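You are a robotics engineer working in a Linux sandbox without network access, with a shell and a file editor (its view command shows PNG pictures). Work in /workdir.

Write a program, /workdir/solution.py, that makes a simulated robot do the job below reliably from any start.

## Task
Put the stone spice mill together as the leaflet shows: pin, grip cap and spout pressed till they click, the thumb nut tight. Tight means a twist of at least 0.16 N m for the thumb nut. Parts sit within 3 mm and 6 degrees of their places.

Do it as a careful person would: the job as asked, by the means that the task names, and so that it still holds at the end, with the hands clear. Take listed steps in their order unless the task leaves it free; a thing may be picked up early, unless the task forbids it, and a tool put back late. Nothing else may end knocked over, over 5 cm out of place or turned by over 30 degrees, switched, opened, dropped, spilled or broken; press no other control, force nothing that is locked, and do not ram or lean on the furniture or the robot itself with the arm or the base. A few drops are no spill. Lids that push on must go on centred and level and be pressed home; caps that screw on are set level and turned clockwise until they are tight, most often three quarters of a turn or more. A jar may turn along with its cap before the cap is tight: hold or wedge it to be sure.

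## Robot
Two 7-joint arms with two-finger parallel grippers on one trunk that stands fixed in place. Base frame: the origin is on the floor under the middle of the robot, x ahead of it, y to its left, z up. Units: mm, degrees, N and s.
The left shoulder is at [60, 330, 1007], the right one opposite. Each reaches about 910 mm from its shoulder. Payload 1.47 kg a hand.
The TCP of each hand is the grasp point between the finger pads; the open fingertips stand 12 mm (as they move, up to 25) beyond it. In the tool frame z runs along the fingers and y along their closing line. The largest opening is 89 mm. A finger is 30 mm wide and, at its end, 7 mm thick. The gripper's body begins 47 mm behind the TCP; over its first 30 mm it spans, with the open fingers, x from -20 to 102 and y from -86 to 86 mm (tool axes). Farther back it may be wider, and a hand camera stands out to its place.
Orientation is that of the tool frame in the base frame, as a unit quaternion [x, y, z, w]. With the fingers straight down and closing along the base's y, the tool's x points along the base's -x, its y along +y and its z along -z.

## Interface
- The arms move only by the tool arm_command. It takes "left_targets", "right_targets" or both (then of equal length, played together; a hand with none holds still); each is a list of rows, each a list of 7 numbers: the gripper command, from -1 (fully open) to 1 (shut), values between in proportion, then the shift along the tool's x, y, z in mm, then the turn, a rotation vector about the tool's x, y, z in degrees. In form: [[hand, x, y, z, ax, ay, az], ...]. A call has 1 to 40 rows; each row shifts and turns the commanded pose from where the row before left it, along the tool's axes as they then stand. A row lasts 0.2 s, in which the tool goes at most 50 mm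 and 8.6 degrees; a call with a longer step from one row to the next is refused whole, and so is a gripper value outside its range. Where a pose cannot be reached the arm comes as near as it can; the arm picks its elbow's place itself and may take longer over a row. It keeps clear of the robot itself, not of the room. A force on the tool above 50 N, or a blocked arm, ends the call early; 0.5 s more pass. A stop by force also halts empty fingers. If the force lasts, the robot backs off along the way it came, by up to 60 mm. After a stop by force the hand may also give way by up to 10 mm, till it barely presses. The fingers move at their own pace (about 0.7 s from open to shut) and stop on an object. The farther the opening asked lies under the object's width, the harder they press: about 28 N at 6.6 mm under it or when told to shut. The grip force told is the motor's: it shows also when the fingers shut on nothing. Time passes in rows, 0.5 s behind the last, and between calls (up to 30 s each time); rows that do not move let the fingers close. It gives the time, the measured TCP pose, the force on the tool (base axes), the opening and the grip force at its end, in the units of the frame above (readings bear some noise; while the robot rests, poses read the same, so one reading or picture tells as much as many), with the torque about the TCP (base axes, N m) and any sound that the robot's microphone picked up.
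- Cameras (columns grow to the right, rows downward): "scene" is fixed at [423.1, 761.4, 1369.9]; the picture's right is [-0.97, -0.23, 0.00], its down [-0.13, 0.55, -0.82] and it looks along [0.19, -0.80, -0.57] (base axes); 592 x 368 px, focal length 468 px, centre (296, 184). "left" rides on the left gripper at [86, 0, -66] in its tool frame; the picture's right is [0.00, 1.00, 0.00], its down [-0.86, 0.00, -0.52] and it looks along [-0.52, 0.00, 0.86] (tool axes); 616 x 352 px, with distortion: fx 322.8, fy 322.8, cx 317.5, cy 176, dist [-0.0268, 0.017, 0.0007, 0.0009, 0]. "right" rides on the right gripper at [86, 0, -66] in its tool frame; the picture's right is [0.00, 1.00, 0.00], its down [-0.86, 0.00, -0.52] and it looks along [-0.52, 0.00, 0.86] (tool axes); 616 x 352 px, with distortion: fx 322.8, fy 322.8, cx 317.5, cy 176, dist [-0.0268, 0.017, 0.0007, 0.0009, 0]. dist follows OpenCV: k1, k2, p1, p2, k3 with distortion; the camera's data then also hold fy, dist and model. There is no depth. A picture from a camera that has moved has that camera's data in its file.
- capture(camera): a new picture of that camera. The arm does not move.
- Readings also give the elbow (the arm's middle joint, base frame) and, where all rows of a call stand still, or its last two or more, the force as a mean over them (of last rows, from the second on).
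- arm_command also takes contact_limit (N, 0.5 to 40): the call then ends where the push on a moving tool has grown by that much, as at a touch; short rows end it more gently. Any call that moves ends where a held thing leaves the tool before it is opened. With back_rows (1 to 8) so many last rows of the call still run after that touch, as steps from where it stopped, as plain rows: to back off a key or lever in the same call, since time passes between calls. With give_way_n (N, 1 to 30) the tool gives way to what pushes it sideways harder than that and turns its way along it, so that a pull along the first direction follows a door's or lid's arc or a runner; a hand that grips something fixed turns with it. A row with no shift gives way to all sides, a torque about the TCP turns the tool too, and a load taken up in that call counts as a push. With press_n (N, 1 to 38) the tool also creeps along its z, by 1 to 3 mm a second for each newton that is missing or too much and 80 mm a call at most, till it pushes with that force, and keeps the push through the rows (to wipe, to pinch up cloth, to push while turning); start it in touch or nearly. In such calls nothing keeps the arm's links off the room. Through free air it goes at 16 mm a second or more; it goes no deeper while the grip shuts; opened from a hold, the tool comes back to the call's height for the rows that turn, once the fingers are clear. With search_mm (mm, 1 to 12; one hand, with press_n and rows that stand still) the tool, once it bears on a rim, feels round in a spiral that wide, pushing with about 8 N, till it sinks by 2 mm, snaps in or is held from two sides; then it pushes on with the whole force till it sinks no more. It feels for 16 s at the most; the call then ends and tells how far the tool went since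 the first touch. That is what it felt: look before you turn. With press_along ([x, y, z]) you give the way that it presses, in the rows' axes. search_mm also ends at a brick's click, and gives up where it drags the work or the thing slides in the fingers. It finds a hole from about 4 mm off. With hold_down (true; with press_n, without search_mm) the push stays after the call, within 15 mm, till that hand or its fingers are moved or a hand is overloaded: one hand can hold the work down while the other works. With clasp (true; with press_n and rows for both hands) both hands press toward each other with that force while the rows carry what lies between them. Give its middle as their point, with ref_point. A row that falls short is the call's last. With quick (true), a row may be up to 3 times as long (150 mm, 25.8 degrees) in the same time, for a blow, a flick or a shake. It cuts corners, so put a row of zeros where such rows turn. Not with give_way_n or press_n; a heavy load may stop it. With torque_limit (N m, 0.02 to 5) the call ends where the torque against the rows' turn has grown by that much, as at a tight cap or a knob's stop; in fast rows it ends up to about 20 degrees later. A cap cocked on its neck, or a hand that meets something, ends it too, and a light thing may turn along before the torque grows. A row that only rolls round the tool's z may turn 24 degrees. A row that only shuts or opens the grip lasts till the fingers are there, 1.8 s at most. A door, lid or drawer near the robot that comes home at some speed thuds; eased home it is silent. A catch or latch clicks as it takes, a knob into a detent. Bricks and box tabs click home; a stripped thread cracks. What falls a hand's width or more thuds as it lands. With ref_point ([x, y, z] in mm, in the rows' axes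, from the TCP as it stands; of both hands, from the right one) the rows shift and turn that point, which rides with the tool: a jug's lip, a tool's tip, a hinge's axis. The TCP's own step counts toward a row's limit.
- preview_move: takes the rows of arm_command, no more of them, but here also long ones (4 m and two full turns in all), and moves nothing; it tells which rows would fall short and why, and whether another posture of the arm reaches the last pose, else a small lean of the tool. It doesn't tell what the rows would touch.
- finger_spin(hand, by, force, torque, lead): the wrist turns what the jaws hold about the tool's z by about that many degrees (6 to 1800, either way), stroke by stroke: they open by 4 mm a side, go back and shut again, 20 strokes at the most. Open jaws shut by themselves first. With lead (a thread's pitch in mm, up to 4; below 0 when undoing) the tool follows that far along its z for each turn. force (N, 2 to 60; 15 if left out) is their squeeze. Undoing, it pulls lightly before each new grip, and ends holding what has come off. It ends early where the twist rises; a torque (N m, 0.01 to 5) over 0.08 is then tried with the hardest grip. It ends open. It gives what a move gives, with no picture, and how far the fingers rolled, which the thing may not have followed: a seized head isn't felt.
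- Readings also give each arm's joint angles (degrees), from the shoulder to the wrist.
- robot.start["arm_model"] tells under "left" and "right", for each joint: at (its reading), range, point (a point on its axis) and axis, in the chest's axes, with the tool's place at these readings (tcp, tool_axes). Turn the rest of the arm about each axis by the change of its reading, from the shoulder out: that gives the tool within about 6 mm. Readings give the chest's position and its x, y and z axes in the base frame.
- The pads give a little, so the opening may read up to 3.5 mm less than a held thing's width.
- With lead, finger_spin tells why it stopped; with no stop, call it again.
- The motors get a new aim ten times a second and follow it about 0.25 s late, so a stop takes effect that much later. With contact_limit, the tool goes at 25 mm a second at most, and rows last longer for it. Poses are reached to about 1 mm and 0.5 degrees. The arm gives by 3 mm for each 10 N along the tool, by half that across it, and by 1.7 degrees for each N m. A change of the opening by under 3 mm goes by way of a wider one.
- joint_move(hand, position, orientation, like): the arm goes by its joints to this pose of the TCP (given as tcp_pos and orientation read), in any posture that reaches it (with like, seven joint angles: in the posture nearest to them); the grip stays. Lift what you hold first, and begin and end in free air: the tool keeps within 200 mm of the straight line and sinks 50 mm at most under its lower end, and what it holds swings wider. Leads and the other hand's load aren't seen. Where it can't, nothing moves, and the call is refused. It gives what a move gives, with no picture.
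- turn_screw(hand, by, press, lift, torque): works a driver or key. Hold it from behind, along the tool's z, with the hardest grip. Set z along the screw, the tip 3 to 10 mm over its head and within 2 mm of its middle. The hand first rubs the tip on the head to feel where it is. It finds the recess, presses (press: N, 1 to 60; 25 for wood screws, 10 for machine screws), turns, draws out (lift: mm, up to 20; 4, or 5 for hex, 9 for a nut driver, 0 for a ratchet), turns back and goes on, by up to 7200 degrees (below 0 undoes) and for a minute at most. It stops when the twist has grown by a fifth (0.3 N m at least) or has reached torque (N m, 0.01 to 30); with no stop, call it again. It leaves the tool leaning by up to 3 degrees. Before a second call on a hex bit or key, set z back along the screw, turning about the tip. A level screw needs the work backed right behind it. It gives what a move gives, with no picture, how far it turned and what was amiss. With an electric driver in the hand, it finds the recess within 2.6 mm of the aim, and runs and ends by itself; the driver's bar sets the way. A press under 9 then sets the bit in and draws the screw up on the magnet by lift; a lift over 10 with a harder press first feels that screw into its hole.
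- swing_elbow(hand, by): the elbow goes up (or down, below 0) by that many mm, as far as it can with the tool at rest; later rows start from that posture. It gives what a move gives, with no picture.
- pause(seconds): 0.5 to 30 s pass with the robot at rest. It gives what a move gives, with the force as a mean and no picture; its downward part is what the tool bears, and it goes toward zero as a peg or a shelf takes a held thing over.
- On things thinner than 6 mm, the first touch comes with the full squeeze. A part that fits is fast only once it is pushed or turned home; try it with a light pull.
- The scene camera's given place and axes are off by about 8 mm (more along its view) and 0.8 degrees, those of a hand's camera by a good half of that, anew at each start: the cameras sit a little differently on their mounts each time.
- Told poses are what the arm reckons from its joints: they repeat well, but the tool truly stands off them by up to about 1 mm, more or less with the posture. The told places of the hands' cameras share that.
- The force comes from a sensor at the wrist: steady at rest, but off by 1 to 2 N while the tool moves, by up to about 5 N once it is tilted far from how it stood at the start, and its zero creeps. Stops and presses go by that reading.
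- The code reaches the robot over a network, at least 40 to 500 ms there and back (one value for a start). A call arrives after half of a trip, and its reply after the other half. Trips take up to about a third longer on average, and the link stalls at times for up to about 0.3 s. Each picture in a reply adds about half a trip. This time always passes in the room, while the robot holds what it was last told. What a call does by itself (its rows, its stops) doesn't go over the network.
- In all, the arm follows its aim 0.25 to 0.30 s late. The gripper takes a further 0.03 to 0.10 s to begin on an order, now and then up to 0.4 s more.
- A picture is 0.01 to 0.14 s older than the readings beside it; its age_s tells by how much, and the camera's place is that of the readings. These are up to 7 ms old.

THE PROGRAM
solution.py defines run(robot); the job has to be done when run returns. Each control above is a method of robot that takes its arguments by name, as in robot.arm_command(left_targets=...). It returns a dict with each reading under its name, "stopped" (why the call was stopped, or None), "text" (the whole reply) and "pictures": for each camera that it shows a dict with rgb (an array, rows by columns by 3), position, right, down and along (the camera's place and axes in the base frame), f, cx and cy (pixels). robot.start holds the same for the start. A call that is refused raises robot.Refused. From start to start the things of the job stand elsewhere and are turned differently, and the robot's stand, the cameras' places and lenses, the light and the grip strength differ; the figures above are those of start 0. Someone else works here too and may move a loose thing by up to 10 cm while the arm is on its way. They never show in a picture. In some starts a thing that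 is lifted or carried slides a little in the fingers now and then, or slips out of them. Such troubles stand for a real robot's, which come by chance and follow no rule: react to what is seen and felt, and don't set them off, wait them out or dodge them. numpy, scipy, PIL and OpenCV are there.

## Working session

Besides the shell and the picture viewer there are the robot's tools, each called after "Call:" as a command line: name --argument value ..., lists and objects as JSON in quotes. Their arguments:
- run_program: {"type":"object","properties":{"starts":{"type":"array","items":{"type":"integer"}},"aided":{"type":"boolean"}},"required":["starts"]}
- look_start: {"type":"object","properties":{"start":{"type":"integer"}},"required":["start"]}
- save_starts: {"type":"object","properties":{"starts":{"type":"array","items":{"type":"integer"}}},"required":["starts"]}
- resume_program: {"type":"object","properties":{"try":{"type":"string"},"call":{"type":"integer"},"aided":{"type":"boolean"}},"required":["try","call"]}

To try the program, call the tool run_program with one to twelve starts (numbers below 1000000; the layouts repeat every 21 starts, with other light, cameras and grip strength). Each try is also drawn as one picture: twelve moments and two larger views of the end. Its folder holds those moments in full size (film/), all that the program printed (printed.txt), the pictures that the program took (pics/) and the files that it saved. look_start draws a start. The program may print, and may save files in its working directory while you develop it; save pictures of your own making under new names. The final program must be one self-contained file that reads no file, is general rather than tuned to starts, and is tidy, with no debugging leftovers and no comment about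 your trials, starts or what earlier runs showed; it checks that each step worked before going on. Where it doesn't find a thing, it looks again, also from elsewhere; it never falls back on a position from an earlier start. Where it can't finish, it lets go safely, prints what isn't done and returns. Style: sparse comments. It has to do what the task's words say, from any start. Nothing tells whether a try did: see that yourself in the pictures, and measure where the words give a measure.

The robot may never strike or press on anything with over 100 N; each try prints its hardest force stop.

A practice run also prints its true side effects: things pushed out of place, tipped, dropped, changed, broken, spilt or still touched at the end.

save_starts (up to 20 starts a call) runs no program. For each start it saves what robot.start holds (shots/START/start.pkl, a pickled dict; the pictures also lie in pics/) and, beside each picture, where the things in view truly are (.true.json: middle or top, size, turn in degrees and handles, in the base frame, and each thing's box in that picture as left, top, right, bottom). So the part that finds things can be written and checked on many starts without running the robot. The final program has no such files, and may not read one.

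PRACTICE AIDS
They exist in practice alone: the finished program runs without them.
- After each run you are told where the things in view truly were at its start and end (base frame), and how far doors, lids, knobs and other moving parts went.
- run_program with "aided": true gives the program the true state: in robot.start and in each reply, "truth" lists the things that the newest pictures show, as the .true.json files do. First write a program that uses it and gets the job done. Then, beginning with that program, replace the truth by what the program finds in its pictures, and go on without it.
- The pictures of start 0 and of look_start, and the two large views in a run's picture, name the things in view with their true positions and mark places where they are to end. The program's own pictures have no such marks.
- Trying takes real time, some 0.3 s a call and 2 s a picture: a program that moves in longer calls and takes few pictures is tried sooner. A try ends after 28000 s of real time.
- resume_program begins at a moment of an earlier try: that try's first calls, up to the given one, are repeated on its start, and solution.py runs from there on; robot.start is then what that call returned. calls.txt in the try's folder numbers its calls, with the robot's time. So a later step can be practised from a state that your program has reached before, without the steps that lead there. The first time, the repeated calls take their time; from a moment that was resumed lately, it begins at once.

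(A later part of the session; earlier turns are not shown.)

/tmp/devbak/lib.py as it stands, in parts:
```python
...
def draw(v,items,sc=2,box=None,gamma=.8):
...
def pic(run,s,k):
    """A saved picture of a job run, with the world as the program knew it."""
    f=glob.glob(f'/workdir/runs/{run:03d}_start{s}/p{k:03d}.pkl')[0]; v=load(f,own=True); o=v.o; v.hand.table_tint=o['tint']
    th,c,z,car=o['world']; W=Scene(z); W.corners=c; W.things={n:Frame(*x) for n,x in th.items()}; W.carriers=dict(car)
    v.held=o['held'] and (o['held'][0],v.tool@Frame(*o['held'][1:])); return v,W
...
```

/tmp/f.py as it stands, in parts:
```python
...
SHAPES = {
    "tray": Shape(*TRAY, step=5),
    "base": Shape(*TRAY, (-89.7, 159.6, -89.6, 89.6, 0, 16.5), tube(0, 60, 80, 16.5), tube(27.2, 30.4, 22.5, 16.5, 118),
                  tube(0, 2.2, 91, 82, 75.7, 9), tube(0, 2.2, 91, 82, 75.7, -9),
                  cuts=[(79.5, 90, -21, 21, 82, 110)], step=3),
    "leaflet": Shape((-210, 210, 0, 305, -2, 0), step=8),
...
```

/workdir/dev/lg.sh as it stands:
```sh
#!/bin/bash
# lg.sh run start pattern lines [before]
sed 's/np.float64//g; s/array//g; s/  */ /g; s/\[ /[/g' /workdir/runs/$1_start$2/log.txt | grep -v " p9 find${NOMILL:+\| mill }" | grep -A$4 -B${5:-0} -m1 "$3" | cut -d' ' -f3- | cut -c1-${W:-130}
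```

Call:
run_program --starts '[57,58,59,60,61,62,63,64,67,71,72,77]' --aided true

```text
start 57: the program ran to its end; ended at 260 s after 99 calls; force stops 0; side effects: chakki runner is still touched; picture: runs/021_start57/film.png
truly, at the start (base frame, mm): spice mill base middle [666.0, 66.0, 782.0], turned -141.0 degrees; top millstone middle [848.0, 237.0, 778.0], turned 142.0 degrees; brass spacer middle [591.0, 172.0, 738.0], turned -50.0 degrees; drive bar middle [668.0, 271.0, 740.0], turned -146.0 degrees; steel washer middle [472.0, -169.0, 745.0], turned -136.0 degrees; leather washer middle [427.0, -123.0, 745.0], turned -136.0 degrees; mill grip middle [628.0, 214.0, 757.0], turned 21.0 degrees; flour cup middle [489.0, -30.0, 748.0], turned 69.0 degrees; flour sieve middle [359.0, -31.0, 740.0], turned -143.0 degrees; pivot pin middle [521.0, -219.0, 773.0], turned 134.0 degrees; thumb nut middle [406.0, 12.0, 739.0], turned -55.0 degrees; grip cap middle [670.0, 350.0, 739.0], turned -25.0 degrees; flour spout middle [515.0, 141.0, 739.0], turned 159.0 degrees; parts rest middle [469.0, -166.0, 743.0], turned 134.0 degrees; spice mill leaflet middle [788.0, -118.0, 863.0], turned -135.0 degrees
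truly, at the end (base frame, mm): spice mill base middle [666.0, 66.0, 782.0], turned -141.0 degrees; top millstone middle [349.0, 392.0, 944.0], turned -100.0 degrees; brass spacer middle [693.0, 89.0, 842.0], turned -55.0 degrees; drive bar middle [668.0, 271.0, 740.0], turned -146.0 degrees; steel washer middle [472.0, -169.0, 745.0], turned -136.0 degrees; leather washer middle [427.0, -123.0, 745.0], turned -136.0 degrees; mill grip middle [628.0, 214.0, 757.0], turned 21.0 degrees; flour cup middle [489.0, -30.0, 748.0], turned 69.0 degrees; flour sieve middle [359.0, -31.0, 740.0], turned -143.0 degrees; pivot pin middle [693.0, 88.0, 850.0], turned 157.0 degrees; thumb nut middle [406.0, 12.0, 739.0], turned -55.0 degrees; grip cap middle [670.0, 350.0, 739.0], turned -25.0 degrees; flour spout middle [515.0, 141.0, 739.0], turned 159.0 degrees; parts rest middle [469.0, -166.0, 743.0], turned 134.0 degrees
top stone: the top stone does not go on
top stone: the left hand fell short
top stone: the left hand fell short
top stone: the left hand fell short
top stone: the left hand fell short
top stone: the left hand fell short
top stone: the left hand fell short
top stone: the left hand fell short
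top stone: the left hand fell short
top stone: the left hand fell short
Stopped: the top stone could not be fitted.
Not done: top stone, drive bar, steel washer, thumb nut, leather washer, mill grip, grip cap, flour cup, flour sieve, flour spout.

start 58: the program ran to its end; ended at 577 s after 218 calls; force stops 0; side effects: none; picture: runs/021_start58/film.png
truly, at the start (base frame, mm): spice mill base middle [690.0, 107.0, 782.0], turned -90.0 degrees; top millstone middle [743.0, 342.0, 778.0], turned -69.0 degrees; brass spacer middle [633.0, 259.0, 738.0], turned 170.0 degrees; drive bar middle [527.0, 301.0, 740.0], turned -102.0 degrees; steel washer middle [679.0, -151.0, 745.0], turned -91.0 degrees; leather washer middle [614.0, -149.0, 745.0], turned -91.0 degrees; mill grip middle [534.0, 132.0, 757.0], turned 126.0 degrees; flour cup middle [778.0, -81.0, 748.0], turned -89.0 degrees; flour sieve middle [653.0, -74.0, 740.0], turned -9.0 degrees; pivot pin middle [749.0, -152.0, 773.0], turned 179.0 degrees; thumb nut middle [548.0, 83.0, 739.0], turned -93.0 degrees; grip cap middle [635.0, 309.0, 739.0], turned -160.0 degrees; flour spout middle [548.0, -48.0, 739.0], turned 1.0 degrees; parts rest middle [674.0, -150.0, 743.0], turned 179.0 degrees; kulfi stick middle [556.0, 514.0, 798.0], turned -90.0 degrees
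truly, at the end (base frame, mm): spice mill base middle [690.0, 107.0, 782.0], turned -90.0 degrees; top millstone middle [690.0, 143.0, 882.0], turned -91.0 degrees; drive bar middle [689.0, 143.0, 860.0], turned -90.0 degrees; steel washer middle [690.0, 143.0, 872.0], turned -125.0 degrees; leather washer middle [645.0, 143.0, 862.0], turned -43.0 degrees; mill grip middle [645.0, 143.0, 892.0], turned 139.0 degrees; flour cup middle [690.0, 24.0, 766.0], turned -30.0 degrees; flour sieve middle [690.0, 24.0, 787.0], turned 36.0 degrees; thumb nut middle [690.0, 142.0, 884.0], turned 168.0 degrees; grip cap middle [646.0, 143.0, 931.0], turned -180.0 degrees; flour spout middle [690.0, 52.0, 821.0], turned -90.0 degrees; kulfi stick middle [556.0, 514.0, 798.0], turned -90.0 degrees; green mould lid middle [665.0, 525.0, 739.0], turned 180.0 degrees
The mill is assembled.

start 59: the program ran to its end; ended at 774 s after 253 calls; force stops 0; side effects: none; picture: runs/021_start59/film.png
truly, at the start (base frame, mm): spice mill base middle [720.0, 70.0, 782.0], turned -131.0 degrees; top millstone middle [909.0, 220.0, 778.0], turned -114.0 degrees; brass spacer middle [803.0, 352.0, 738.0], turned 179.0 degrees; drive bar middle [725.0, 311.0, 740.0], turned -29.0 degrees; steel washer middle [566.0, -191.0, 745.0], turned -136.0 degrees; leather washer middle [522.0, -144.0, 745.0], turned -136.0 degrees; mill grip middle [578.0, 115.0, 757.0], turned 148.0 degrees; flour cup middle [622.0, -107.0, 748.0], turned 130.0 degrees; flour sieve middle [549.0, -25.0, 740.0], turned -94.0 degrees; pivot pin middle [615.0, -241.0, 773.0], turned 134.0 degrees; thumb nut middle [372.0, -24.0, 739.0], turned -117.0 degrees; grip cap middle [669.0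, 243.0, 739.0], turned 104.0 degrees; flour spout middle [509.0, 66.0, 739.0], turned -154.0 degrees; parts rest middle [563.0, -187.0, 743.0], turned 134.0 degrees
truly, at the end (base frame, mm): spice mill base middle [720.0, 71.0, 782.0], turned -131.0 degrees; top millstone middle [743.0, 99.0, 882.0], turned -137.0 degrees; drive bar middle [743.0, 98.0, 860.0], turned 42.0 degrees; steel washer middle [743.0, 98.0, 872.0], turned -114.0 degrees; leather washer middle [713.0, 131.0, 862.0], turned 180.0 degrees; mill grip middle [714.0, 132.0, 892.0], turned 139.0 degrees; flour cup middle [665.0, 7.0, 766.0], turned 146.0 degrees; flour sieve middle [666.0, 7.0, 787.0], turned -91.0 degrees; thumb nut middle [743.0, 97.0, 884.0], turned -173.0 degrees; grip cap middle [713.0, 131.0, 931.0], turned 97.0 degrees; flour spout middle [683.0, 29.0, 821.0], turned -131.0 degrees; parts rest middle [563.0, -187.0, 743.0], turned 134.0 degrees
brass spacer: the brass spacer is not where it should be
The mill is assembled.

start 60: the program ran to its end; ended at 691 s after 246 calls; force stops 0; side effects: none; picture: runs/021_start60/film.png
truly, at the start (base frame, mm): spice mill base middle [664.0, 3.0, 782.0], turned -91.0 degrees; top millstone middle [759.0, 244.0, 778.0], turned -76.0 degrees; brass spacer middle [621.0, 234.0, 738.0], turned 24.0 degrees; drive bar middle [594.0, 185.0, 740.0], turned 17.0 degrees; steel washer middle [790.0, -273.0, 745.0], turned -80.0 degrees; leather washer middle [726.0, -284.0, 745.0], turned -80.0 degrees; mill grip middle [640.0, 329.0, 757.0], turned 8.0 degrees; flour cup middle [524.0, -24.0, 748.0], turned -74.0 degrees; flour sieve middle [664.0, -175.0, 740.0], turned -81.0 degrees; pivot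 pin middle [859.0, -261.0, 773.0], turned -170.0 degrees; thumb nut middle [554.0, -302.0, 739.0], turned 83.0 degrees; grip cap middle [548.0, 261.0, 739.0], turned -7.0 degrees; flour spout middle [582.0, -213.0, 739.0], turned 35.0 degrees; kulfi stick middle [556.0, 414.0, 798.0], turned -90.0 degrees; kulfi stick middle [556.0, 450.0, 798.0], turned -90.0 degrees; kulfi stick middle [556.0, 486.0, 798.0], turned -90.0 degrees
truly, at the end (base frame, mm): spice mill base middle [664.0, 3.0, 782.0], turned -91.0 degrees; top millstone middle [663.0, 38.0, 882.0], turned -92.0 degrees; drive bar middle [664.0, 38.0, 860.0], turned -92.0 degrees; steel washer middle [664.0, 38.0, 872.0], turned 75.0 degrees; leather washer middle [619.0, 39.0, 862.0], turned -2.0 degrees; mill grip middle [619.0, 39.0, 892.0], turned -19.0 degrees; flour cup middle [662.0, -82.0, 766.0], turned -31.0 degrees; flour sieve middle [662.0, -82.0, 787.0], turned -37.0 degrees; thumb nut middle [664.0, 38.0, 884.0], turned -18.0 degrees; grip cap middle [620.0, 39.0, 931.0], turned -18.0 degrees; flour spout middle [663.0, -53.0, 821.0], turned -91.0 degrees; kulfi stick middle [556.0, 414.0, 798.0], turned -90.0 degrees; kulfi stick middle [556.0, 450.0, 798.0], turned -90.0 degrees; kulfi stick middle [556.0, 486.0, 798.0], turned -90.0 degrees; kulfi stick middle [556.0, 522.0, 798.0], turned -90.0 degrees; kulfi stick middle [556.0, 558.0, 798.0], turned -90.0 degrees
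flour spout: the flour spout is not where it should be
The mill is assembled.

start 61: the program ran to its end; ended at 833 s after 290 calls; force stops 0; side effects: none; picture: runs/021_start61/film.png
truly, at the start (base frame, mm): spice mill base middle [691.0, -7.0, 782.0], turned -92.0 degrees; top millstone middle [756.0, 236.0, 778.0], turned -77.0 degrees; brass spacer middle [566.0, 192.0, 738.0], turned -61.0 degrees; drive bar middle [594.0, 298.0, 740.0], turned 69.0 degrees; steel washer middle [698.0, -278.0, 745.0], turned -97.0 degrees; leather washer middle [633.0, -270.0, 745.0], turned -97.0 degrees; mill grip middle [632.0, 238.0, 757.0], turned 74.0 degrees; flour cup middle [785.0, -199.0, 748.0], turned -75.0 degrees; flour sieve middle [539.0, 18.0, 740.0], turned 175.0 degrees; pivot pin middle [767.0, -287.0, 773.0], turned 173.0 degrees; thumb nut middle [887.0, -272.0, 739.0], turned -72.0 degrees; grip cap middle [511.0, 312.0, 739.0], turned -164.0 degrees; flour spout middle [546.0, -186.0, 739.0], turned -53.0 degrees; kulfi stick middle [556.0, 414.0, 798.0], turned -90.0 degrees; kulfi stick middle [556.0, 450.0, 798.0], turned -90.0 degrees; kulfi stick middle [556.0, 486.0, 798.0], turned -90.0 degrees
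truly, at the end (base frame, mm): spice mill base middle [691.0, -7.0, 782.0], turned -92.0 degrees; top millstone middle [692.0, 28.0, 882.0], turned -92.0 degrees; drive bar middle [692.0, 29.0, 860.0], turned 88.0 degrees; steel washer middle [692.0, 28.0, 872.0], turned -145.0 degrees; leather washer middle [648.0, 30.0, 862.0], turned -135.0 degrees; mill grip middle [647.0, 29.0, 892.0], turned 99.0 degrees; flour cup middle [688.0, -90.0, 766.0], turned -16.0 degrees; flour sieve middle [688.0, -90.0, 787.0], turned -121.0 degrees; thumb nut middle [692.0, 28.0, 884.0], turned -116.0 degrees; grip cap middle [648.0, 29.0, 931.0], turned 169.0 degrees; flour spout middle [689.0, -62.0, 821.0], turned -92.0 degrees; kulfi stick middle [556.0, 414.0, 798.0], turned -90.0 degrees; kulfi stick middle [556.0, 450.0, 798.0], turned -90.0 degrees; kulfi stick middle [556.0, 486.0, 798.0], turned -90.0 degrees; kulfi stick middle [556.0, 522.0, 798.0], turned -90.0 degrees; kulfi stick middle [556.0, 558.0, 798.0], turned -90.0 degrees
top stone: the top stone is not where it should be
top stone: the top stone slipped out of the fingers
mill grip: the mill grip is not where it should be
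flour sieve: the flour sieve slipped out of the fingers
The mill is assembled.

start 62: the program ran to its end; ended at 702 s after 244 calls; force stops 0; side effects: none; picture: runs/021_start62/film.png
truly, at the start (base frame, mm): spice mill base middle [711.0, -5.0, 782.0], turned -89.0 degrees; top millstone middle [723.0, 206.0, 778.0], turned -80.0 degrees; brass spacer middle [655.0, 314.0, 738.0], turned 51.0 degrees; drive bar middle [580.0, 233.0, 740.0], turned 69.0 degrees; steel washer middle [695.0, -260.0, 745.0], turned -93.0 degrees; leather washer middle [630.0, -257.0, 745.0], turned -93.0 degrees; mill grip middle [538.0, 93.0, 757.0], turned -17.0 degrees; flour cup middle [724.0, -184.0, 748.0], turned -101.0 degrees; flour sieve middle [569.0, -126.0, 740.0], turned -93.0 degrees; pivot pin middle [765.0, -263.0, 773.0], turned 177.0 degrees; thumb nut middle [833.0, -303.0, 739.0], turned 151.0 degrees; grip cap middle [514.0, 202.0, 739.0], turned -140.0 degrees; flour spout middle [563.0, 24.0, 739.0], turned 120.0 degrees; kulfi stick middle [556.0, 414.0, 798.0], turned -90.0 degrees; kulfi stick middle [556.0, 450.0, 798.0], turned -90.0 degrees; kulfi stick middle [556.0, 486.0, 798.0], turned -90.0 degrees
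truly, at the end (base frame, mm): spice mill base middle [711.0, -5.0, 782.0], turned -89.0 degrees; top millstone middle [710.0, 30.0, 882.0], turned -89.0 degrees; drive bar middle [710.0, 30.0, 860.0], turned 90.0 degrees; steel washer middle [711.0, 30.0, 872.0], turned -145.0 degrees; leather washer middle [666.0, 29.0, 862.0], turned -130.0 degrees; mill grip middle [667.0, 29.0, 892.0], turned 0.0 degrees; flour cup middle [711.0, -90.0, 766.0], turned -63.0 degrees; flour sieve middle [711.0, -90.0, 787.0], turned -26.0 degrees; thumb nut middle [711.0, 30.0, 884.0], turned 98.0 degrees; grip cap middle [666.0, 29.0, 931.0], turned -145.0 degrees; flour spout middle [712.0, -61.0, 821.0], turned -89.0 degrees; kulfi stick middle [556.0, 414.0, 798.0], turned -90.0 degrees; kulfi stick middle [556.0, 450.0, 798.0], turned -90.0 degrees; kulfi stick middle [556.0, 486.0, 798.0], turned -90.0 degrees; kulfi stick middle [556.0, 522.0, 798.0], turned -90.0 degrees; kulfi stick middle [556.0, 558.0, 798.0], turned -90.0 degrees
flour cup: the flour cup is not where it should be
The mill is assembled.

start 63: the program ran to its end; ended at 642 s after 235 calls; force stops 0; side effects: none; picture: runs/021_start63/film.png
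truly, at the start (base frame, mm): spice mill base middle [702.0, 44.0, 782.0], turned -90.0 degrees; top millstone middle [710.0, 286.0, 778.0], turned -61.0 degrees; brass spacer middle [597.0, 203.0, 738.0], turned -29.0 degrees; drive bar middle [597.0, 285.0, 740.0], turned -95.0 degrees; steel washer middle [720.0, -215.0, 745.0], turned -90.0 degrees; leather washer middle [655.0, -215.0, 745.0], turned -90.0 degrees; mill grip middle [557.0, 272.0, 757.0], turned -90.0 degrees; flour cup middle [866.0, -224.0, 748.0], turned 73.0 degrees; flour sieve middle [691.0, -140.0, 740.0], turned -67.0 degrees; pivot pin middle [790.0, -215.0, 773.0], turned 180.0 degrees; thumb nut middle [559.0, -160.0, 739.0], turned -78.0 degrees; grip cap middle [579.0, -41.0, 739.0], turned -124.0 degrees; flour spout middle [574.0, -238.0, 739.0], turned 33.0 degrees; kulfi stick middle [556.0, 464.0, 798.0], turned -90.0 degrees; kulfi stick middle [556.0, 500.0, 798.0], turned -90.0 degrees
truly, at the end (base frame, mm): spice mill base middle [702.0, 44.0, 782.0], turned -90.0 degrees; top millstone middle [702.0, 79.0, 882.0], turned -90.0 degrees; drive bar middle [702.0, 79.0, 860.0], turned -91.0 degrees; leather washer middle [659.0, 79.0, 862.0], turned -134.0 degrees; mill grip middle [658.0, 79.0, 892.0], turned -110.0 degrees; flour cup middle [701.0, -40.0, 766.0], turned 134.0 degrees; flour sieve middle [701.0, -40.0, 787.0], turned -7.0 degrees; thumb nut middle [702.0, 79.0, 884.0], turned -160.0 degrees; grip cap middle [658.0, 79.0, 931.0], turned -129.0 degrees; flour spout middle [702.0, -12.0, 821.0], turned -89.0 degrees; kulfi stick middle [556.0, 464.0, 798.0], turned -90.0 degrees; kulfi stick middle [556.0, 500.0, 798.0], turned -90.0 degrees; kulfi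 stick middle [556.0, 536.0, 798.0], turned -90.0 degrees; kulfi stick middle [556.0, 572.0, 798.0], turned -90.0 degrees; kulfi stick middle [556.0, 608.0, 798.0], turned -90.0 degrees; stick holder middle [554.0, 575.0, 744.0], turned -90.0 degrees
The mill is assembled.

start 64: the program ran to its end; ended at 636 s after 230 calls; force stops 0; side effects: none; picture: runs/021_start64/film.png
truly, at the start (base frame, mm): spice mill base middle [690.0, -43.0, 782.0], turned -90.0 degrees; top millstone middle [760.0, 185.0, 778.0], turned -70.0 degrees; brass spacer middle [613.0, 194.0, 738.0], turned 64.0 degrees; drive bar middle [568.0, -25.0, 740.0], turned 112.0 degrees; steel washer middle [697.0, -338.0, 745.0], turned -94.0 degrees; leather washer middle [632.0, -334.0, 745.0], turned -94.0 degrees; mill grip middle [808.0, -80.0, 757.0], turned 95.0 degrees; flour cup middle [591.0, -220.0, 748.0], turned -126.0 degrees; flour sieve middle [686.0, -237.0, 740.0], turned 29.0 degrees; pivot pin middle [767.0, -342.0, 773.0], turned 176.0 degrees; thumb nut middle [563.0, -98.0, 739.0], turned 150.0 degrees; grip cap middle [602.0, 113.0, 739.0], turned -176.0 degrees; flour spout middle [540.0, -303.0, 739.0], turned 42.0 degrees; parts rest middle [692.0, -338.0, 743.0], turned 176.0 degrees; kulfi stick middle [556.0, 364.0, 798.0], turned -90.0 degrees
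truly, at the end (base frame, mm): spice mill base middle [690.0, -43.0, 782.0], turned -90.0 degrees; top millstone middle [689.0, -8.0, 882.0], turned -92.0 degrees; drive bar middle [689.0, -8.0, 860.0], turned 89.0 degrees; steel washer middle [690.0, -7.0, 872.0], turned -152.0 degrees; leather washer middle [645.0, -6.0, 862.0], turned -1.0 degrees; mill grip middle [645.0, -6.0, 892.0], turned 50.0 degrees; flour cup middle [690.0, -126.0, 766.0], turned -66.0 degrees; flour sieve middle [690.0, -125.0, 787.0], turned 89.0 degrees; thumb nut middle [690.0, -8.0, 884.0], turned 105.0 degrees; grip cap middle [645.0, -7.0, 931.0], turned -148.0 degrees; flour spout middle [690.0, -98.0, 821.0], turned -90.0 degrees; green mould lid middle [665.0, 375.0, 739.0], turned 180.0 degrees; orange mould lid middle [665.0, 455.0, 739.0], turned 180.0 degrees
The mill is assembled.

start 67: the program ran to its end; ended at 794 s after 279 calls; force stops 0; side effects: none; picture: runs/021_start67/film.png
truly, at the start (base frame, mm): spice mill base middle [734.0, -6.0, 782.0], turned -91.0 degrees; top millstone middle [737.0, 297.0, 778.0], turned 139.0 degrees; brass spacer middle [662.0, 151.0, 738.0], turned 62.0 degrees; drive bar middle [594.0, 346.0, 740.0], turned 180.0 degrees; steel washer middle [669.0, -277.0, 745.0], turned -96.0 degrees; leather washer middle [604.0, -270.0, 745.0], turned -96.0 degrees; mill grip middle [606.0, 131.0, 757.0], turned 53.0 degrees; flour cup middle [547.0, 60.0, 748.0], turned 19.0 degrees; flour sieve middle [566.0, -94.0, 740.0], turned -77.0 degrees; pivot pin middle [739.0, -285.0, 773.0], turned 174.0 degrees; thumb nut middle [523.0, -210.0, 739.0], turned -9.0 degrees; grip cap middle [622.0, 219.0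, 739.0], turned 117.0 degrees; flour spout middle [593.0, -182.0, 739.0], turned -11.0 degrees; parts rest middle [664.0, -277.0, 743.0], turned 174.0 degrees
truly, at the end (base frame, mm): spice mill base middle [734.0, -5.0, 782.0], turned -91.0 degrees; top millstone middle [734.0, 29.0, 882.0], turned -91.0 degrees; drive bar middle [734.0, 30.0, 860.0], turned 90.0 degrees; steel washer middle [734.0, 30.0, 872.0], turned 63.0 degrees; leather washer middle [690.0, 30.0, 862.0], turned -62.0 degrees; mill grip middle [690.0, 30.0, 892.0], turned 43.0 degrees; flour cup middle [733.0, -89.0, 766.0], turned 53.0 degrees; flour sieve middle [732.0, -89.0, 787.0], turned -32.0 degrees; thumb nut middle [734.0, 30.0, 884.0], turned -55.0 degrees; grip cap middle [690.0, 30.0, 931.0], turned 107.0 degrees; flour spout middle [733.0, -61.0, 821.0], turned -91.0 degrees; kulfi stick middle [556.0, 414.0, 798.0], turned -90.0 degrees; kulfi stick middle [556.0, 450.0, 798.0], turned -90.0 degrees; stick holder middle [554.0, 525.0, 744.0], turned -90.0 degrees; green mould lid middle [665.0, 425.0, 739.0], turned 180.0 degrees
leather washer: the leather washer slipped out of the fingers
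The mill is assembled.

start 71: the program ran to its end; ended at 807 s after 269 calls; force stops 0; side effects: none; picture: runs/021_start71/film.png
truly, at the start (base frame, mm): spice mill base middle [675.0, 4.0, 782.0], turned 10.0 degrees; top millstone middle [760.0, 235.0, 778.0], turned -70.0 degrees; brass spacer middle [618.0, 285.0, 738.0], turned -66.0 degrees; drive bar middle [595.0, 149.0, 740.0], turned 157.0 degrees; steel washer middle [720.0, -265.0, 745.0], turned -90.0 degrees; leather washer middle [655.0, -265.0, 745.0], turned -90.0 degrees; mill grip middle [631.0, 235.0, 757.0], turned 117.0 degrees; flour cup middle [671.0, -162.0, 748.0], turned -45.0 degrees; flour sieve middle [895.0, -270.0, 740.0], turned -56.0 degrees; pivot pin middle [790.0, -265.0, 773.0], turned 180.0 degrees; thumb nut middle [731.0, -316.0, 739.0], turned 166.0 degrees; grip cap middle [526.0, 232.0, 739.0], turned -87.0 degrees; flour spout middle [538.0, -185.0, 739.0], turned -41.0 degrees
truly, at the end (base frame, mm): spice mill base middle [675.0, 4.0, 782.0], turned 10.0 degrees; top millstone middle [641.0, -2.0, 882.0], turned 8.0 degrees; drive bar middle [640.0, -2.0, 860.0], turned -172.0 degrees; steel washer middle [640.0, -2.0, 872.0], turned -27.0 degrees; mill grip middle [647.0, -46.0, 892.0], turned 100.0 degrees; flour cup middle [757.0, 18.0, 766.0], turned -30.0 degrees; flour sieve middle [757.0, 18.0, 787.0], turned -25.0 degrees; thumb nut middle [640.0, -2.0, 884.0], turned 156.0 degrees; grip cap middle [647.0, -46.0, 931.0], turned -102.0 degrees; flour spout middle [729.0, 13.0, 821.0], turned 9.0 degrees; green mould lid middle [665.0, 425.0, 739.0], turned 180.0 degrees
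drive bar: the drive bar slipped out of the fingers
flour sieve: the flour sieve slipped out of the fingers
The mill is assembled.

start 72: the program ran to its end; ended at 611 s after 213 calls; force stops 0; side effects: none; picture: runs/021_start72/film.png
truly, at the start (base frame, mm): spice mill base middle [685.0, 59.0, 782.0], turned -90.0 degrees; top millstone middle [721.0, 295.0, 778.0], turned -67.0 degrees; brass spacer middle [567.0, 210.0, 738.0], turned 11.0 degrees; drive bar middle [607.0, 311.0, 740.0], turned -72.0 degrees; steel washer middle [720.0, -230.0, 745.0], turned -93.0 degrees; leather washer middle [655.0, -226.0, 745.0], turned -93.0 degrees; mill grip middle [534.0, 163.0, 757.0], turned 97.0 degrees; flour cup middle [869.0, -211.0, 748.0], turned -72.0 degrees; flour sieve middle [728.0, -129.0, 740.0], turned -70.0 degrees; pivot pin middle [790.0, -233.0, 773.0], turned 177.0 degrees; thumb nut middle [543.0, -30.0, 739.0], turned -108.0 degrees; grip cap middle [554.0, 293.0, 739.0], turned 10.0 degrees; flour spout middle [552.0, -160.0, 739.0], turned 100.0 degrees; kulfi stick middle [556.0, 464.0, 798.0], turned -90.0 degrees; kulfi stick middle [556.0, 500.0, 798.0], turned -90.0 degrees
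truly, at the end (base frame, mm): spice mill base middle [685.0, 59.0, 782.0], turned -90.0 degrees; top millstone middle [684.0, 94.0, 882.0], turned -91.0 degrees; drive bar middle [684.0, 94.0, 860.0], turned -91.0 degrees; steel washer middle [684.0, 94.0, 872.0], turned 67.0 degrees; leather washer middle [640.0, 95.0, 862.0], turned -135.0 degrees; mill grip middle [639.0, 95.0, 892.0], turned 92.0 degrees; flour cup middle [686.0, -24.0, 766.0], turned -12.0 degrees; flour sieve middle [686.0, -23.0, 787.0], turned -14.0 degrees; thumb nut middle [685.0, 94.0, 884.0], turned 151.0 degrees; grip cap middle [640.0, 95.0, 931.0], turned -10.0 degrees; flour spout middle [685.0, 4.0, 821.0], turned -90.0 degrees; kulfi stick middle [556.0, 464.0, 798.0], turned -90.0 degrees; kulfi stick middle [556.0, 500.0, 798.0], turned -90.0 degrees; kulfi stick middle [556.0, 536.0, 798.0], turned -90.0 degrees; kulfi stick middle [556.0, 572.0, 798.0], turned -90.0 degrees; kulfi stick middle [556.0, 608.0, 798.0], turned -90.0 degrees
The mill is assembled.

start 77: the program ran to its end; ended at 734 s after 246 calls; force stops 0; side effects: none; picture: runs/021_start77/film.png
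truly, at the start (base frame, mm): spice mill base middle [702.0, 21.0, 782.0], turned -84.0 degrees; top millstone middle [764.0, 306.0, 778.0], turned -178.0 degrees; brass spacer middle [775.0, 192.0, 738.0], turned -3.0 degrees; drive bar middle [540.0, -99.0, 740.0], turned -132.0 degrees; steel washer middle [675.0, -273.0, 745.0], turned -93.0 degrees; leather washer middle [610.0, -270.0, 745.0], turned -93.0 degrees; mill grip middle [580.0, 215.0, 757.0], turned 42.0 degrees; flour cup middle [757.0, -167.0, 748.0], turned 33.0 degrees; flour sieve middle [660.0, -164.0, 740.0], turned 100.0 degrees; pivot pin middle [745.0, -276.0, 773.0], turned 177.0 degrees; thumb nut middle [539.0, 43.0, 739.0], turned 151.0 degrees; grip cap middle [645.0, 184.0, 739.0], turned -166.0 degrees; flour spout middle [529.0, -170.0, 739.0], turned 166.0 degrees; kulfi stick middle [556.0, 414.0, 798.0], turned -90.0 degrees; kulfi stick middle [556.0, 450.0, 798.0], turned -90.0 degrees; parts rest middle [670.0, -273.0, 743.0], turned 177.0 degrees
truly, at the end (base frame, mm): spice mill base middle [701.0, 21.0, 782.0], turned -84.0 degrees; top millstone middle [698.0, 56.0, 882.0], turned -84.0 degrees; drive bar middle [698.0, 56.0, 860.0], turned -84.0 degrees; steel washer middle [698.0, 56.0, 872.0], turned -136.0 degrees; leather washer middle [654.0, 52.0, 862.0], turned -127.0 degrees; mill grip middle [654.0, 51.0, 892.0], turned 43.0 degrees; flour cup middle [710.0, -63.0, 766.0], turned 97.0 degrees; flour sieve middle [710.0, -63.0, 787.0], turned 165.0 degrees; thumb nut middle [698.0, 56.0, 884.0], turned 59.0 degrees; grip cap middle [654.0, 51.0, 931.0], turned -176.0 degrees; flour spout middle [707.0, -34.0, 821.0], turned -85.0 degrees; stick holder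 middle [554.0, 525.0, 744.0], turned -90.0 degrees; green mould lid middle [665.0, 425.0, 739.0], turned 180.0 degrees
top stone: the way to the top stone is blocked
flour cup: the flour cup is not where it should be
The mill is assembled.
```

```bash
cd /workdir/dev; W=170 ./lg.sh 021 57 "plan stone" 30; grep -n -A32 -m1 "plan stone" ../runs/021_start57/trace.txt | grep -v "##" | sed 's/  */ /g' | cut -c1-260
```

```text
p15 plan stone 6.4 stone (('left', 0, 35, 180), -34) None False
p16 pick stone [-0.4 -1.3 0. ] -0.2 0.68 true[-0.8 -0.6 -0. ] yaw0.0
p16 shut 7.9 [0. -1.2 -0.5] [-0.9 -2.3 0.3]
p17 held stone [0. -0. -1.6] 0.08 0.08 true[20.8 39.9 -50.6] yaw49.3 tilt19 xy[4.1 -0.7] 0.12
p17 mill [-0.7 -4.7 0.5] 0.0 0.14 true[-0.2 3.3 -0. ] yaw-0.4
p18 mill found 0.46 [1.1 -0.3 0.5] true[-2. -1. -0.] yaw30.4
p19 held stone [0. 0. -1.3] 0.15 0.14 true[17.3 19.2 -75.7] yaw51.4 tilt21 xy[-0.5 0.3] 0.17
p19 mill [-1.2 0.6 1.5] -0.3 0.25 true[-0.9 -1.7 -1.5] yaw30.7
p19 down stone [0.7 -0.4 67.1] [-0.5 -1.7 -5.3] False
p20 held stone [0. -0. -9.] 0.15 0.14 true[14.7 16.8 -78.7] yaw48.6 tilt23 xy[-1.5 -2.4] 0.16
p20 mill [-1.1 0.8 1.5] 0.1 0.34 true[-0.9 -1.9 -1.5] yaw30.3
p21 mill found 0.58 [0.2 0.1 0. ] true[-2.3 -1.1 -0. ] yaw-0.5
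p22 held stone [-0. 0. -3.2] 0.12 0.1 true[3.9 22.5 -83.7] yaw48.5 tilt23 xy[0.9 -1.2] 0.13
p22 mill [-1.6 1.2 1.5] -0.1 0.68 true[-0.6 -2.3 -1.5] yaw-0.4
p22 down stone [0. -1.2 71.9] [0.5 -1.9 -4.8] False
p22 TROUBLE stone the top stone does not go on 
p22 TROUBLE stone the left hand fell short 
p22 TROUBLE stone the left hand fell short 
p22 TROUBLE stone the left hand fell short 
p22 TROUBLE stone the left hand fell short 
p22 TROUBLE stone the left hand fell short 
p22 TROUBLE stone the left hand fell short 
p22 TROUBLE stone the left hand fell short 
p22 TROUBLE stone the left hand fell short 
p22 TROUBLE stone the left hand fell short 
p22 STOPPED Traceback (most recent call last):
"solution.py", line 2019, in run


"solution.py", line 1999, in assemble
Trouble(f"the {TITLES[name]} could not be fitted")
63-#44 135.0 l n13 {} p[872.1 277.8 866.5] hd-38 ln35 miss3.1 F[0. 0.1 0. ] T[ 0. 0. -0.03] w21.6 g0.0 q[-16, 69, 38, 47, -14, 44, -38] []
64-#45 136.3 l n3 {} p[872.8 277.7 869.7] hd-38 ln35 miss1.0 F[0.1 0. 0.2] T[ 0.01 0.03 -0.04] w21.6 g0.1 q[-16, 68, 38, 47, -14, 43, -38] []
66-#47 141.5 l n21 {'contact_limit': 3} p[873. 276. 795.] hd-38 ln35 miss1.0 F[0.2 0. 0.2] T[ 0.02 0.06 -0.04] w21.6 g0.1 q[-16, 75, 36, 47, -14, 37, -41] []
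67-#48 143.1 l n3 {} p[872.6 274.9 795. ] hd-38 ln35 miss1.5 F[-0.9 -2.3 0.3] T[-0.01 0.07 -0.04] w7.9 g26.9 q[-16, 75, 37, 47, -14, 37, -41] []
69-#49 144.8 l n5 {} p[875.2 280. 823.9] hd-37 ln36 miss9.1 F[2. 3.2 1.8] T[-0.07 -0.08 -0.01] w7.9 g26.4 q[-16, 72, 36, 47, -14, 38, -40] []
70-#50 150.0 l n22 {} p[660.9 124.9 981.5] hd40 ln35 miss7.7 F[ 0.5 5.6 -5.2] T[0.39 0.36 0.21] w7.9 g26.8 q[26, 23, 4, 92, -41, 60, 88] []
71-#51 151.2 l n3 {} p[662.1 121.2 986.4] hd40 ln35 miss0.8 F[ 0.9 5.1 -5.8] T[0.41 0.36 0.22] w9.2 g26.7 q[26, 22, 4, 92, -41, 58, 89] []
74-#53 156.1 l n15 {} p[ 598.5 121.1 1053.7] hd-22 ln36 miss5.3 F[ 0.1 0. -6.8] T[ 0.23 0.05 -0.03] w7.9 g27.2 q[16, -4, 5, 122, 2, 26, -2] []
75-#54 157.4 l n3 {} p[ 600.8 125.2 1054.4] hd-21 ln35 miss0.9 F[-0.1 0.1 -6.7] T[ 0.23 0.03 -0.02] w7.9 g26.9 q[16, -4, 5, 121, 1, 27, -1] []
77-#56 164.6 l n12 {} p[683.9 131.2 986.4] hd9 ln35 miss2.4 F[-0.6 -2.3 -7.3] T[ 0.03 0.22 -0.05] w7.9 g26.9 q[20, 17, 1, 104, -32, 31, 53] []
80-#58 167.7 l n29 {'contact_limit': 5} p[685. 132.5 966.1] hd9 ln35 miss70.3 F[-0.5 -1.7 -5.3] T[ 0.06 0.08 -0.02] w7.6 g26.8 q[20, 18, 0, 106, -34, 28, 55] ['stopped in row 8 (left hand): the force on the tool changed by as much as was asked; the commanded p
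82-#59 168.9 l n3 {} p[685.1 133.7 974.9] hd8 ln35 miss1.6 F[-0.9 -1.6 -6. ] T[ 0.07 0.2 -0.06] w7.6 g27.4 q[20, 17, 0, 105, -33, 29, 54] []
83-#60 170.4 l n4 {} p[684.6 133.6 987. ] hd8 ln35 miss1.2 F[-0.4 -1. -6.6] T[ 0.16 0.16 -0.02] w7.6 g26.6 q[20, 17, 1, 104, -33, 32, 53] []
86-#62 174.2 l n11 {} p[ 601.3 121.6 1054.3] hd-21 ln35 miss1.4 F[ 0.1 -0.1 -6.8] T[ 0.24 0.04 -0.02] w7.9 g26.8 q[15, -3, 6, 121, -1, 27, 1] []
88-#64 181.1 l n16 {} p[663.6 121.4 986.9] hd40 ln35 miss0.7 F[ 0.7 -1.3 -6.1] T[0.07 0.15 0.03] w7.6 g27.1 q[24, 23, 6, 91, -41, 59, 88] []
91-#66 184.0 l n29 {'contact_limit': 5} p[662. 121.2 972.4] hd39 ln35 miss74.7 F[ 0.5 -1.9 -4.8] T[0.04 0.07 0.02] w7.6 g26.6 q[24, 23, 6, 93, -42, 57, 90] ['stopped in row 7 (left hand): the force on the tool changed by as much as was asked; the commanded pos
93-#67 185.3 l n3 {} p[662.3 122. 975.6] hd39 ln35 miss1.4 F[ 0.9 -2.4 -7.6] T[-0.04 0.15 -0.02] w7.6 g27.0 q[24, 23, 6, 93, -42, 58, 89] []
```

```bash
cd /workdir/dev; W=150 ./lg.sh 021 59 "plan stone" 70 | grep -v "stroke "
```

```text
p20 plan stone 35.6 stone (('left', 0, 28, 105), -2) (([878., 242., 731.]), 0) True
p21 pick stone [0.2 0.5 0. ] 0.0 0.78 true[-0.2 0.1 -1.2] yaw-0.1
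p21 shut 7.4 [0.5 -0.3 0.1] [1. -3.6 0.4]
p21 slid stone [3.1 -5.4 0.2] [0.39 0.13 0.16] 7.4 None
p22 slid to [0.1 -0.1 0. ] 0 0.79 true[-0.7 0.6 -1.2] yaw-0.6
p22 plan stone 7.8 stone (('left', 4, 28, 165), 48) None False
p23 pick stone [-0.5 0.9 0. ] 0.0 0.77 true[-0.1 -0.2 -1.2] yaw-0.6
p23 shut 7.4 [0.2 -0.1 -0.2] [0.3 -2.8 -0.2]
p24 held stone [-0.1 0. -4.6] 0.42 0.27 true[-1. 0.3 -2.1] yaw-1.2 tilt1 xy[-1.1 1.4] 0.66
p24 mill [-0.5 0.3 0.4] -0.2 0.76 true[0.2 -0.2 -1. ] yaw-0.2
p24 down stone [0.6 0.2 0. ] [0.4 -2.2 -4.1] False
p25 mill [-0.2 0.6 -0.7] 0.1 0.8 true[0.4 -0.8 -0.2] yaw-0.3
p25 stone [-0.28 -0.22] -0.5 0.78 true[0.4 -0.5 -1. ] yaw0.2
p26 mill [0.1 -0. 0.1] -0.0 0.82 true[0.3 -0.7 -0.3] yaw-0.3
p26 stone [0.36 -1.02] -0.4 0.77 true[0.3 -0.6 -1.1] yaw0.1
p27 pick stone [0.3 0.2 0. ] 0.2 0.77 true[0. -0.8 -1.1] yaw-0.1
p27 shut 8.2 [-0.3 -0.3 -0.3] [0.3 -3.3 0.2]
p28 mill [-0.4 -0.1 -0.3] 0.0 0.83 true[0.7 -0.7 -0. ] yaw-0.3
p28 stone [0.16 -2.25] -0.1 0.78 true[0.5 -0.4 -0.3] yaw-0.2
p29 mill [-0.1 -0.2 0.1] 0.0 0.83 true[0.8 -0.5 -0.1] yaw-0.3
p29 stone [-1.1 -1.08] -1.0 0.77 true[-0.1 -0.4 -0. ] yaw-0.3
p30 mill [-0.1 0.1 -0.2] 0.1 0.82 true[0.9 -0.6 0.1] yaw-0.4
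p30 stone [-0.62 -0.35] -1.0 0.77 true[0.8 -0.7 -0.1] yaw-0.4
p31 mill [0.4 -0.2 0.2] -0.2 0.82 true[0.4 -0.4 -0.2] yaw-0.3
p31 stone [-0.21 -0.1 ] -0.7 0.78 true[0.4 -0.1 -0.3] yaw-0.5
p31 plan bar 11.7 bar (('left', 0, 35, 180), -28) None False
p32 pick bar [0. -0. 0.] 0.2 0.68 true[-0.8 0.8 -1.2] yaw-0.1
p32 shut 15.2 [0.3 0.5 0.2] [1.9 -4.2 0.8]
p33 held bar [-0. -0. -1.4] 0.59 0.55 true[-0.3 -0.2 -0.6] yaw0.6 tilt2 xy[0.2 0.1] 0.58
p33 mill [-0.2 0.5 -0.2] -0.1 0.81 true[0.6 -0.9 0. ] yaw-0.2
p33 stone [-0.48 -1.15] -2.7 0.8 true[1.2 -1.4 -0.2] yaw1.5
p33 down bar [-0.1 -0.4 0.1] [1.8 -2.4 3.9] False
p34 mill [0.1 0. 0.1] -0.0 0.83 true[0.5 -0.9 -0.1] yaw-0.2
p34 placed bar [-0.2 -0.3 -0.5] 0.83 true[-0.1 -0.7 -0.1] yaw1.6
p34 plan steel 6.1 steel (('right', 0, 35, 0), -2) None False
p35 pick steel [0.5 0.2 0. ] 0.0 0.56 true[-1.1 -1.2 -1.2]
p35 shut 24.2 [-0.7 -0.1 0. ] [0.3 1.1 0.3]
p36 held steel [0. -0. -2.9] 0.24 0.17 true[-0.2 0.2 -2.9] tilt3 xy[0.7 0.8] 0.36
p36 mill [0.3 -0.2 0.7] 0.1 0.81 true[0.2 -0.7 -0.7] yaw-0.2
p36 down steel [-0. -0.7 1.3] [-1. 0.5 3.4] False
p37 mill [-0.2 0.1 0.1] 0.1 0.8 true[0.3 -0.8 -0.8] yaw-0.4
p37 placed steel [0.1 0. -0.6] 0.53 true[0.4 -0.2 -0.8]
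p37 plan nut 1.4 nut (('left', 0, 21, 0), 4) None False
p38 pick nut [0.4 -0.3 0. ] 0.0 0.56 true[-1.1 0.1 -1.2]
p38 shut 27.3 [-0.2 0.4 0. ] [1.3 -2.3 0.4]
p39 held nut [0. 0. 1.1] 0.37 0.32 true[-0.1 0.7 -1.3] tilt1 xy[-0.1 0.2] 0.34
p39 mill [-0.1 -0.9 -0.4] -0.1 0.76 true[0.4 0.1 -0.4] yaw-0.3
p39 down nut [0.3 0. 1.2] [-0.2 -1.4 4. ] False
p40 mill [0.2 0. 0.3] -0.1 0.77 true[0.2 0.1 -0.7] yaw-0.2
p40 placed nut [0. 0. 1.4] 0.58 true[0.2 0.7 -0.7]
p40 strokes left 18 6 -84
p41 mill [-0.1 0.5 -0.4] 0.2 0.81 true[0.3 -0.4 -0.3] yaw-0.4
```

```bash
cd /workdir/dev; export OMP_NUM_THREADS=1; cat > t37.py <<'E'
from lib import *
ims=[]
for s,k in ((57,16),(57,17),(57,18),(57,22)):
    v,W=pic(21,s,k)
    items=[(SHAPES['stone'],v.held[1] if v.held else W.things['stone'])]
    ims.append(draw(v,items,sc=1))
cv2.imwrite('/tmp/m.png',np.vstack([np.hstack(ims[:2]),np.hstack(ims[2:])]))
E
python3 t37.py; ls ../runs/021_start57/film; sed -n 48,52p ../runs/021_start57/calls.txt | cut -c1-200;  grep -A14 -m1 "does not go on" ../runs/021_start57/trace.txt | sed 's/  */ /g' | cut -c1-330
```

```text
00_0s.png
01_13s.png
02_35s.png
03_78s.png
04_92s.png
05_114s.png
06_128s.png
07_151s.png
08_174s.png
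09_196s.png
10_234s.png
11_260s.png
48 143.1 s arm_command
49 144.8 s arm_command
50 150.0 s arm_command
51 151.2 s arm_command
52 151.4 s capture
## TROUBLE stone the top stone does not go on 
#68 186.7 l n4 {} p[662. 122.6 991. ] hd39 ln35 miss1.3 F[ 1.1 -0.9 -6.1] T[0.09 0.06 0.04] w7.6 g26.9 q[24, 22, 6, 92, -41, 59, 88] []
#69 191.4 l n20 {} p[782. 281.6 836.5] hd38 ln36 miss27.9 F[-14.5 -14.7 16. ] T[-0.01 0.44 0.02] w7.9 g26.8 q[10, 44, -3, 84, -44, 34, 81] []
#70 193.4 l n4 {} p[789.4 304.8 831.5] hd39 ln36 miss18.2 F[-1.1 -0.5 -3.3] T[0.14 0.15 0.07] w7.6 g26.5 q[9, 46, -4, 82, -44, 33, 80] ['stops so far: 1', 'stopped in row 4 (left hand): the arm was blocked; the commanded pose is now the measured one']
## TROUBLE stone the left hand fell short 
#71 196.1 l n10 {} p[788.8 305.7 920.4] hd39 ln36 miss1.8 F[-0.1 -0.1 -6.6] T[0.06 0.13 0.01] w7.6 g26.6 q[8, 38, -1, 81, -39, 40, 73] ['stops so far: 1']
#72 198.6 l n9 {} p[784.9 294. 829.1] hd39 ln36 miss14.8 F[-2.4 -3.5 8.6] T[0.25 0.17 0.03] w7.6 g27.1 q[11, 46, -5, 84, -43, 32, 81] ['stops so far: 1']
#73 199.8 l n3 {} p[785.1 294.1 829. ] hd39 ln35 miss14.2 F[-5.9 -7.3 21.2] T[0.1 0.25 0.03] w7.6 g27.0 q[10, 46, -4, 83, -42, 33, 80] ['stops so far: 1']
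## TROUBLE stone the left hand fell short 
#74 202.5 l n10 {} p[781.7 303.7 894.4] hd39 ln34 miss28.2 F[-0.1 -0.3 -6.6] T[0.07 0.09 0.01] w7.6 g27.1 q[7, 40, 0, 82, -40, 41, 73] ['stops so far: 1']
#75 204.8 l n8 {} p[783.4 298.5 829.1] hd40 ln35 miss12.6 F[-5.5 -0.7 10.6] T[0.03 0.28 0.02] w7.6 g26.8 q[10, 46, -4, 83, -44, 34, 80] ['stops so far: 1']
#76 206.1 l n3 {} p[783.4 298.5 829.1] hd39 ln35 miss12.7 F[-10.5 -0.7 24.1] T[0.03 0.53 0.01] w7.6 g27.2 q[10, 46, -4, 83, -44, 33, 81] ['stops so far: 1']
## TROUBLE stone the left hand fell short 
#77 208.7 l n10 {} p[782. 300.2 894.6] hd40 ln35 miss25.5 F[ 0. -0.2 -6.6] T[0.02 0.17 0.03] w7.6 g26.8 q[9, 40, -2, 82, -39, 40, 74] ['stops so far: 1']
#78 211.0 l n8 {} p[784.5 295.6 829.4] hd39 ln36 miss14.1 F[-1.8 -2.4 8.5] T[ 0.05 0.28 -0.01] w7.6 g27.1 q[11, 46, -5, 83, -43, 33, 81] ['stops so far: 1']
```

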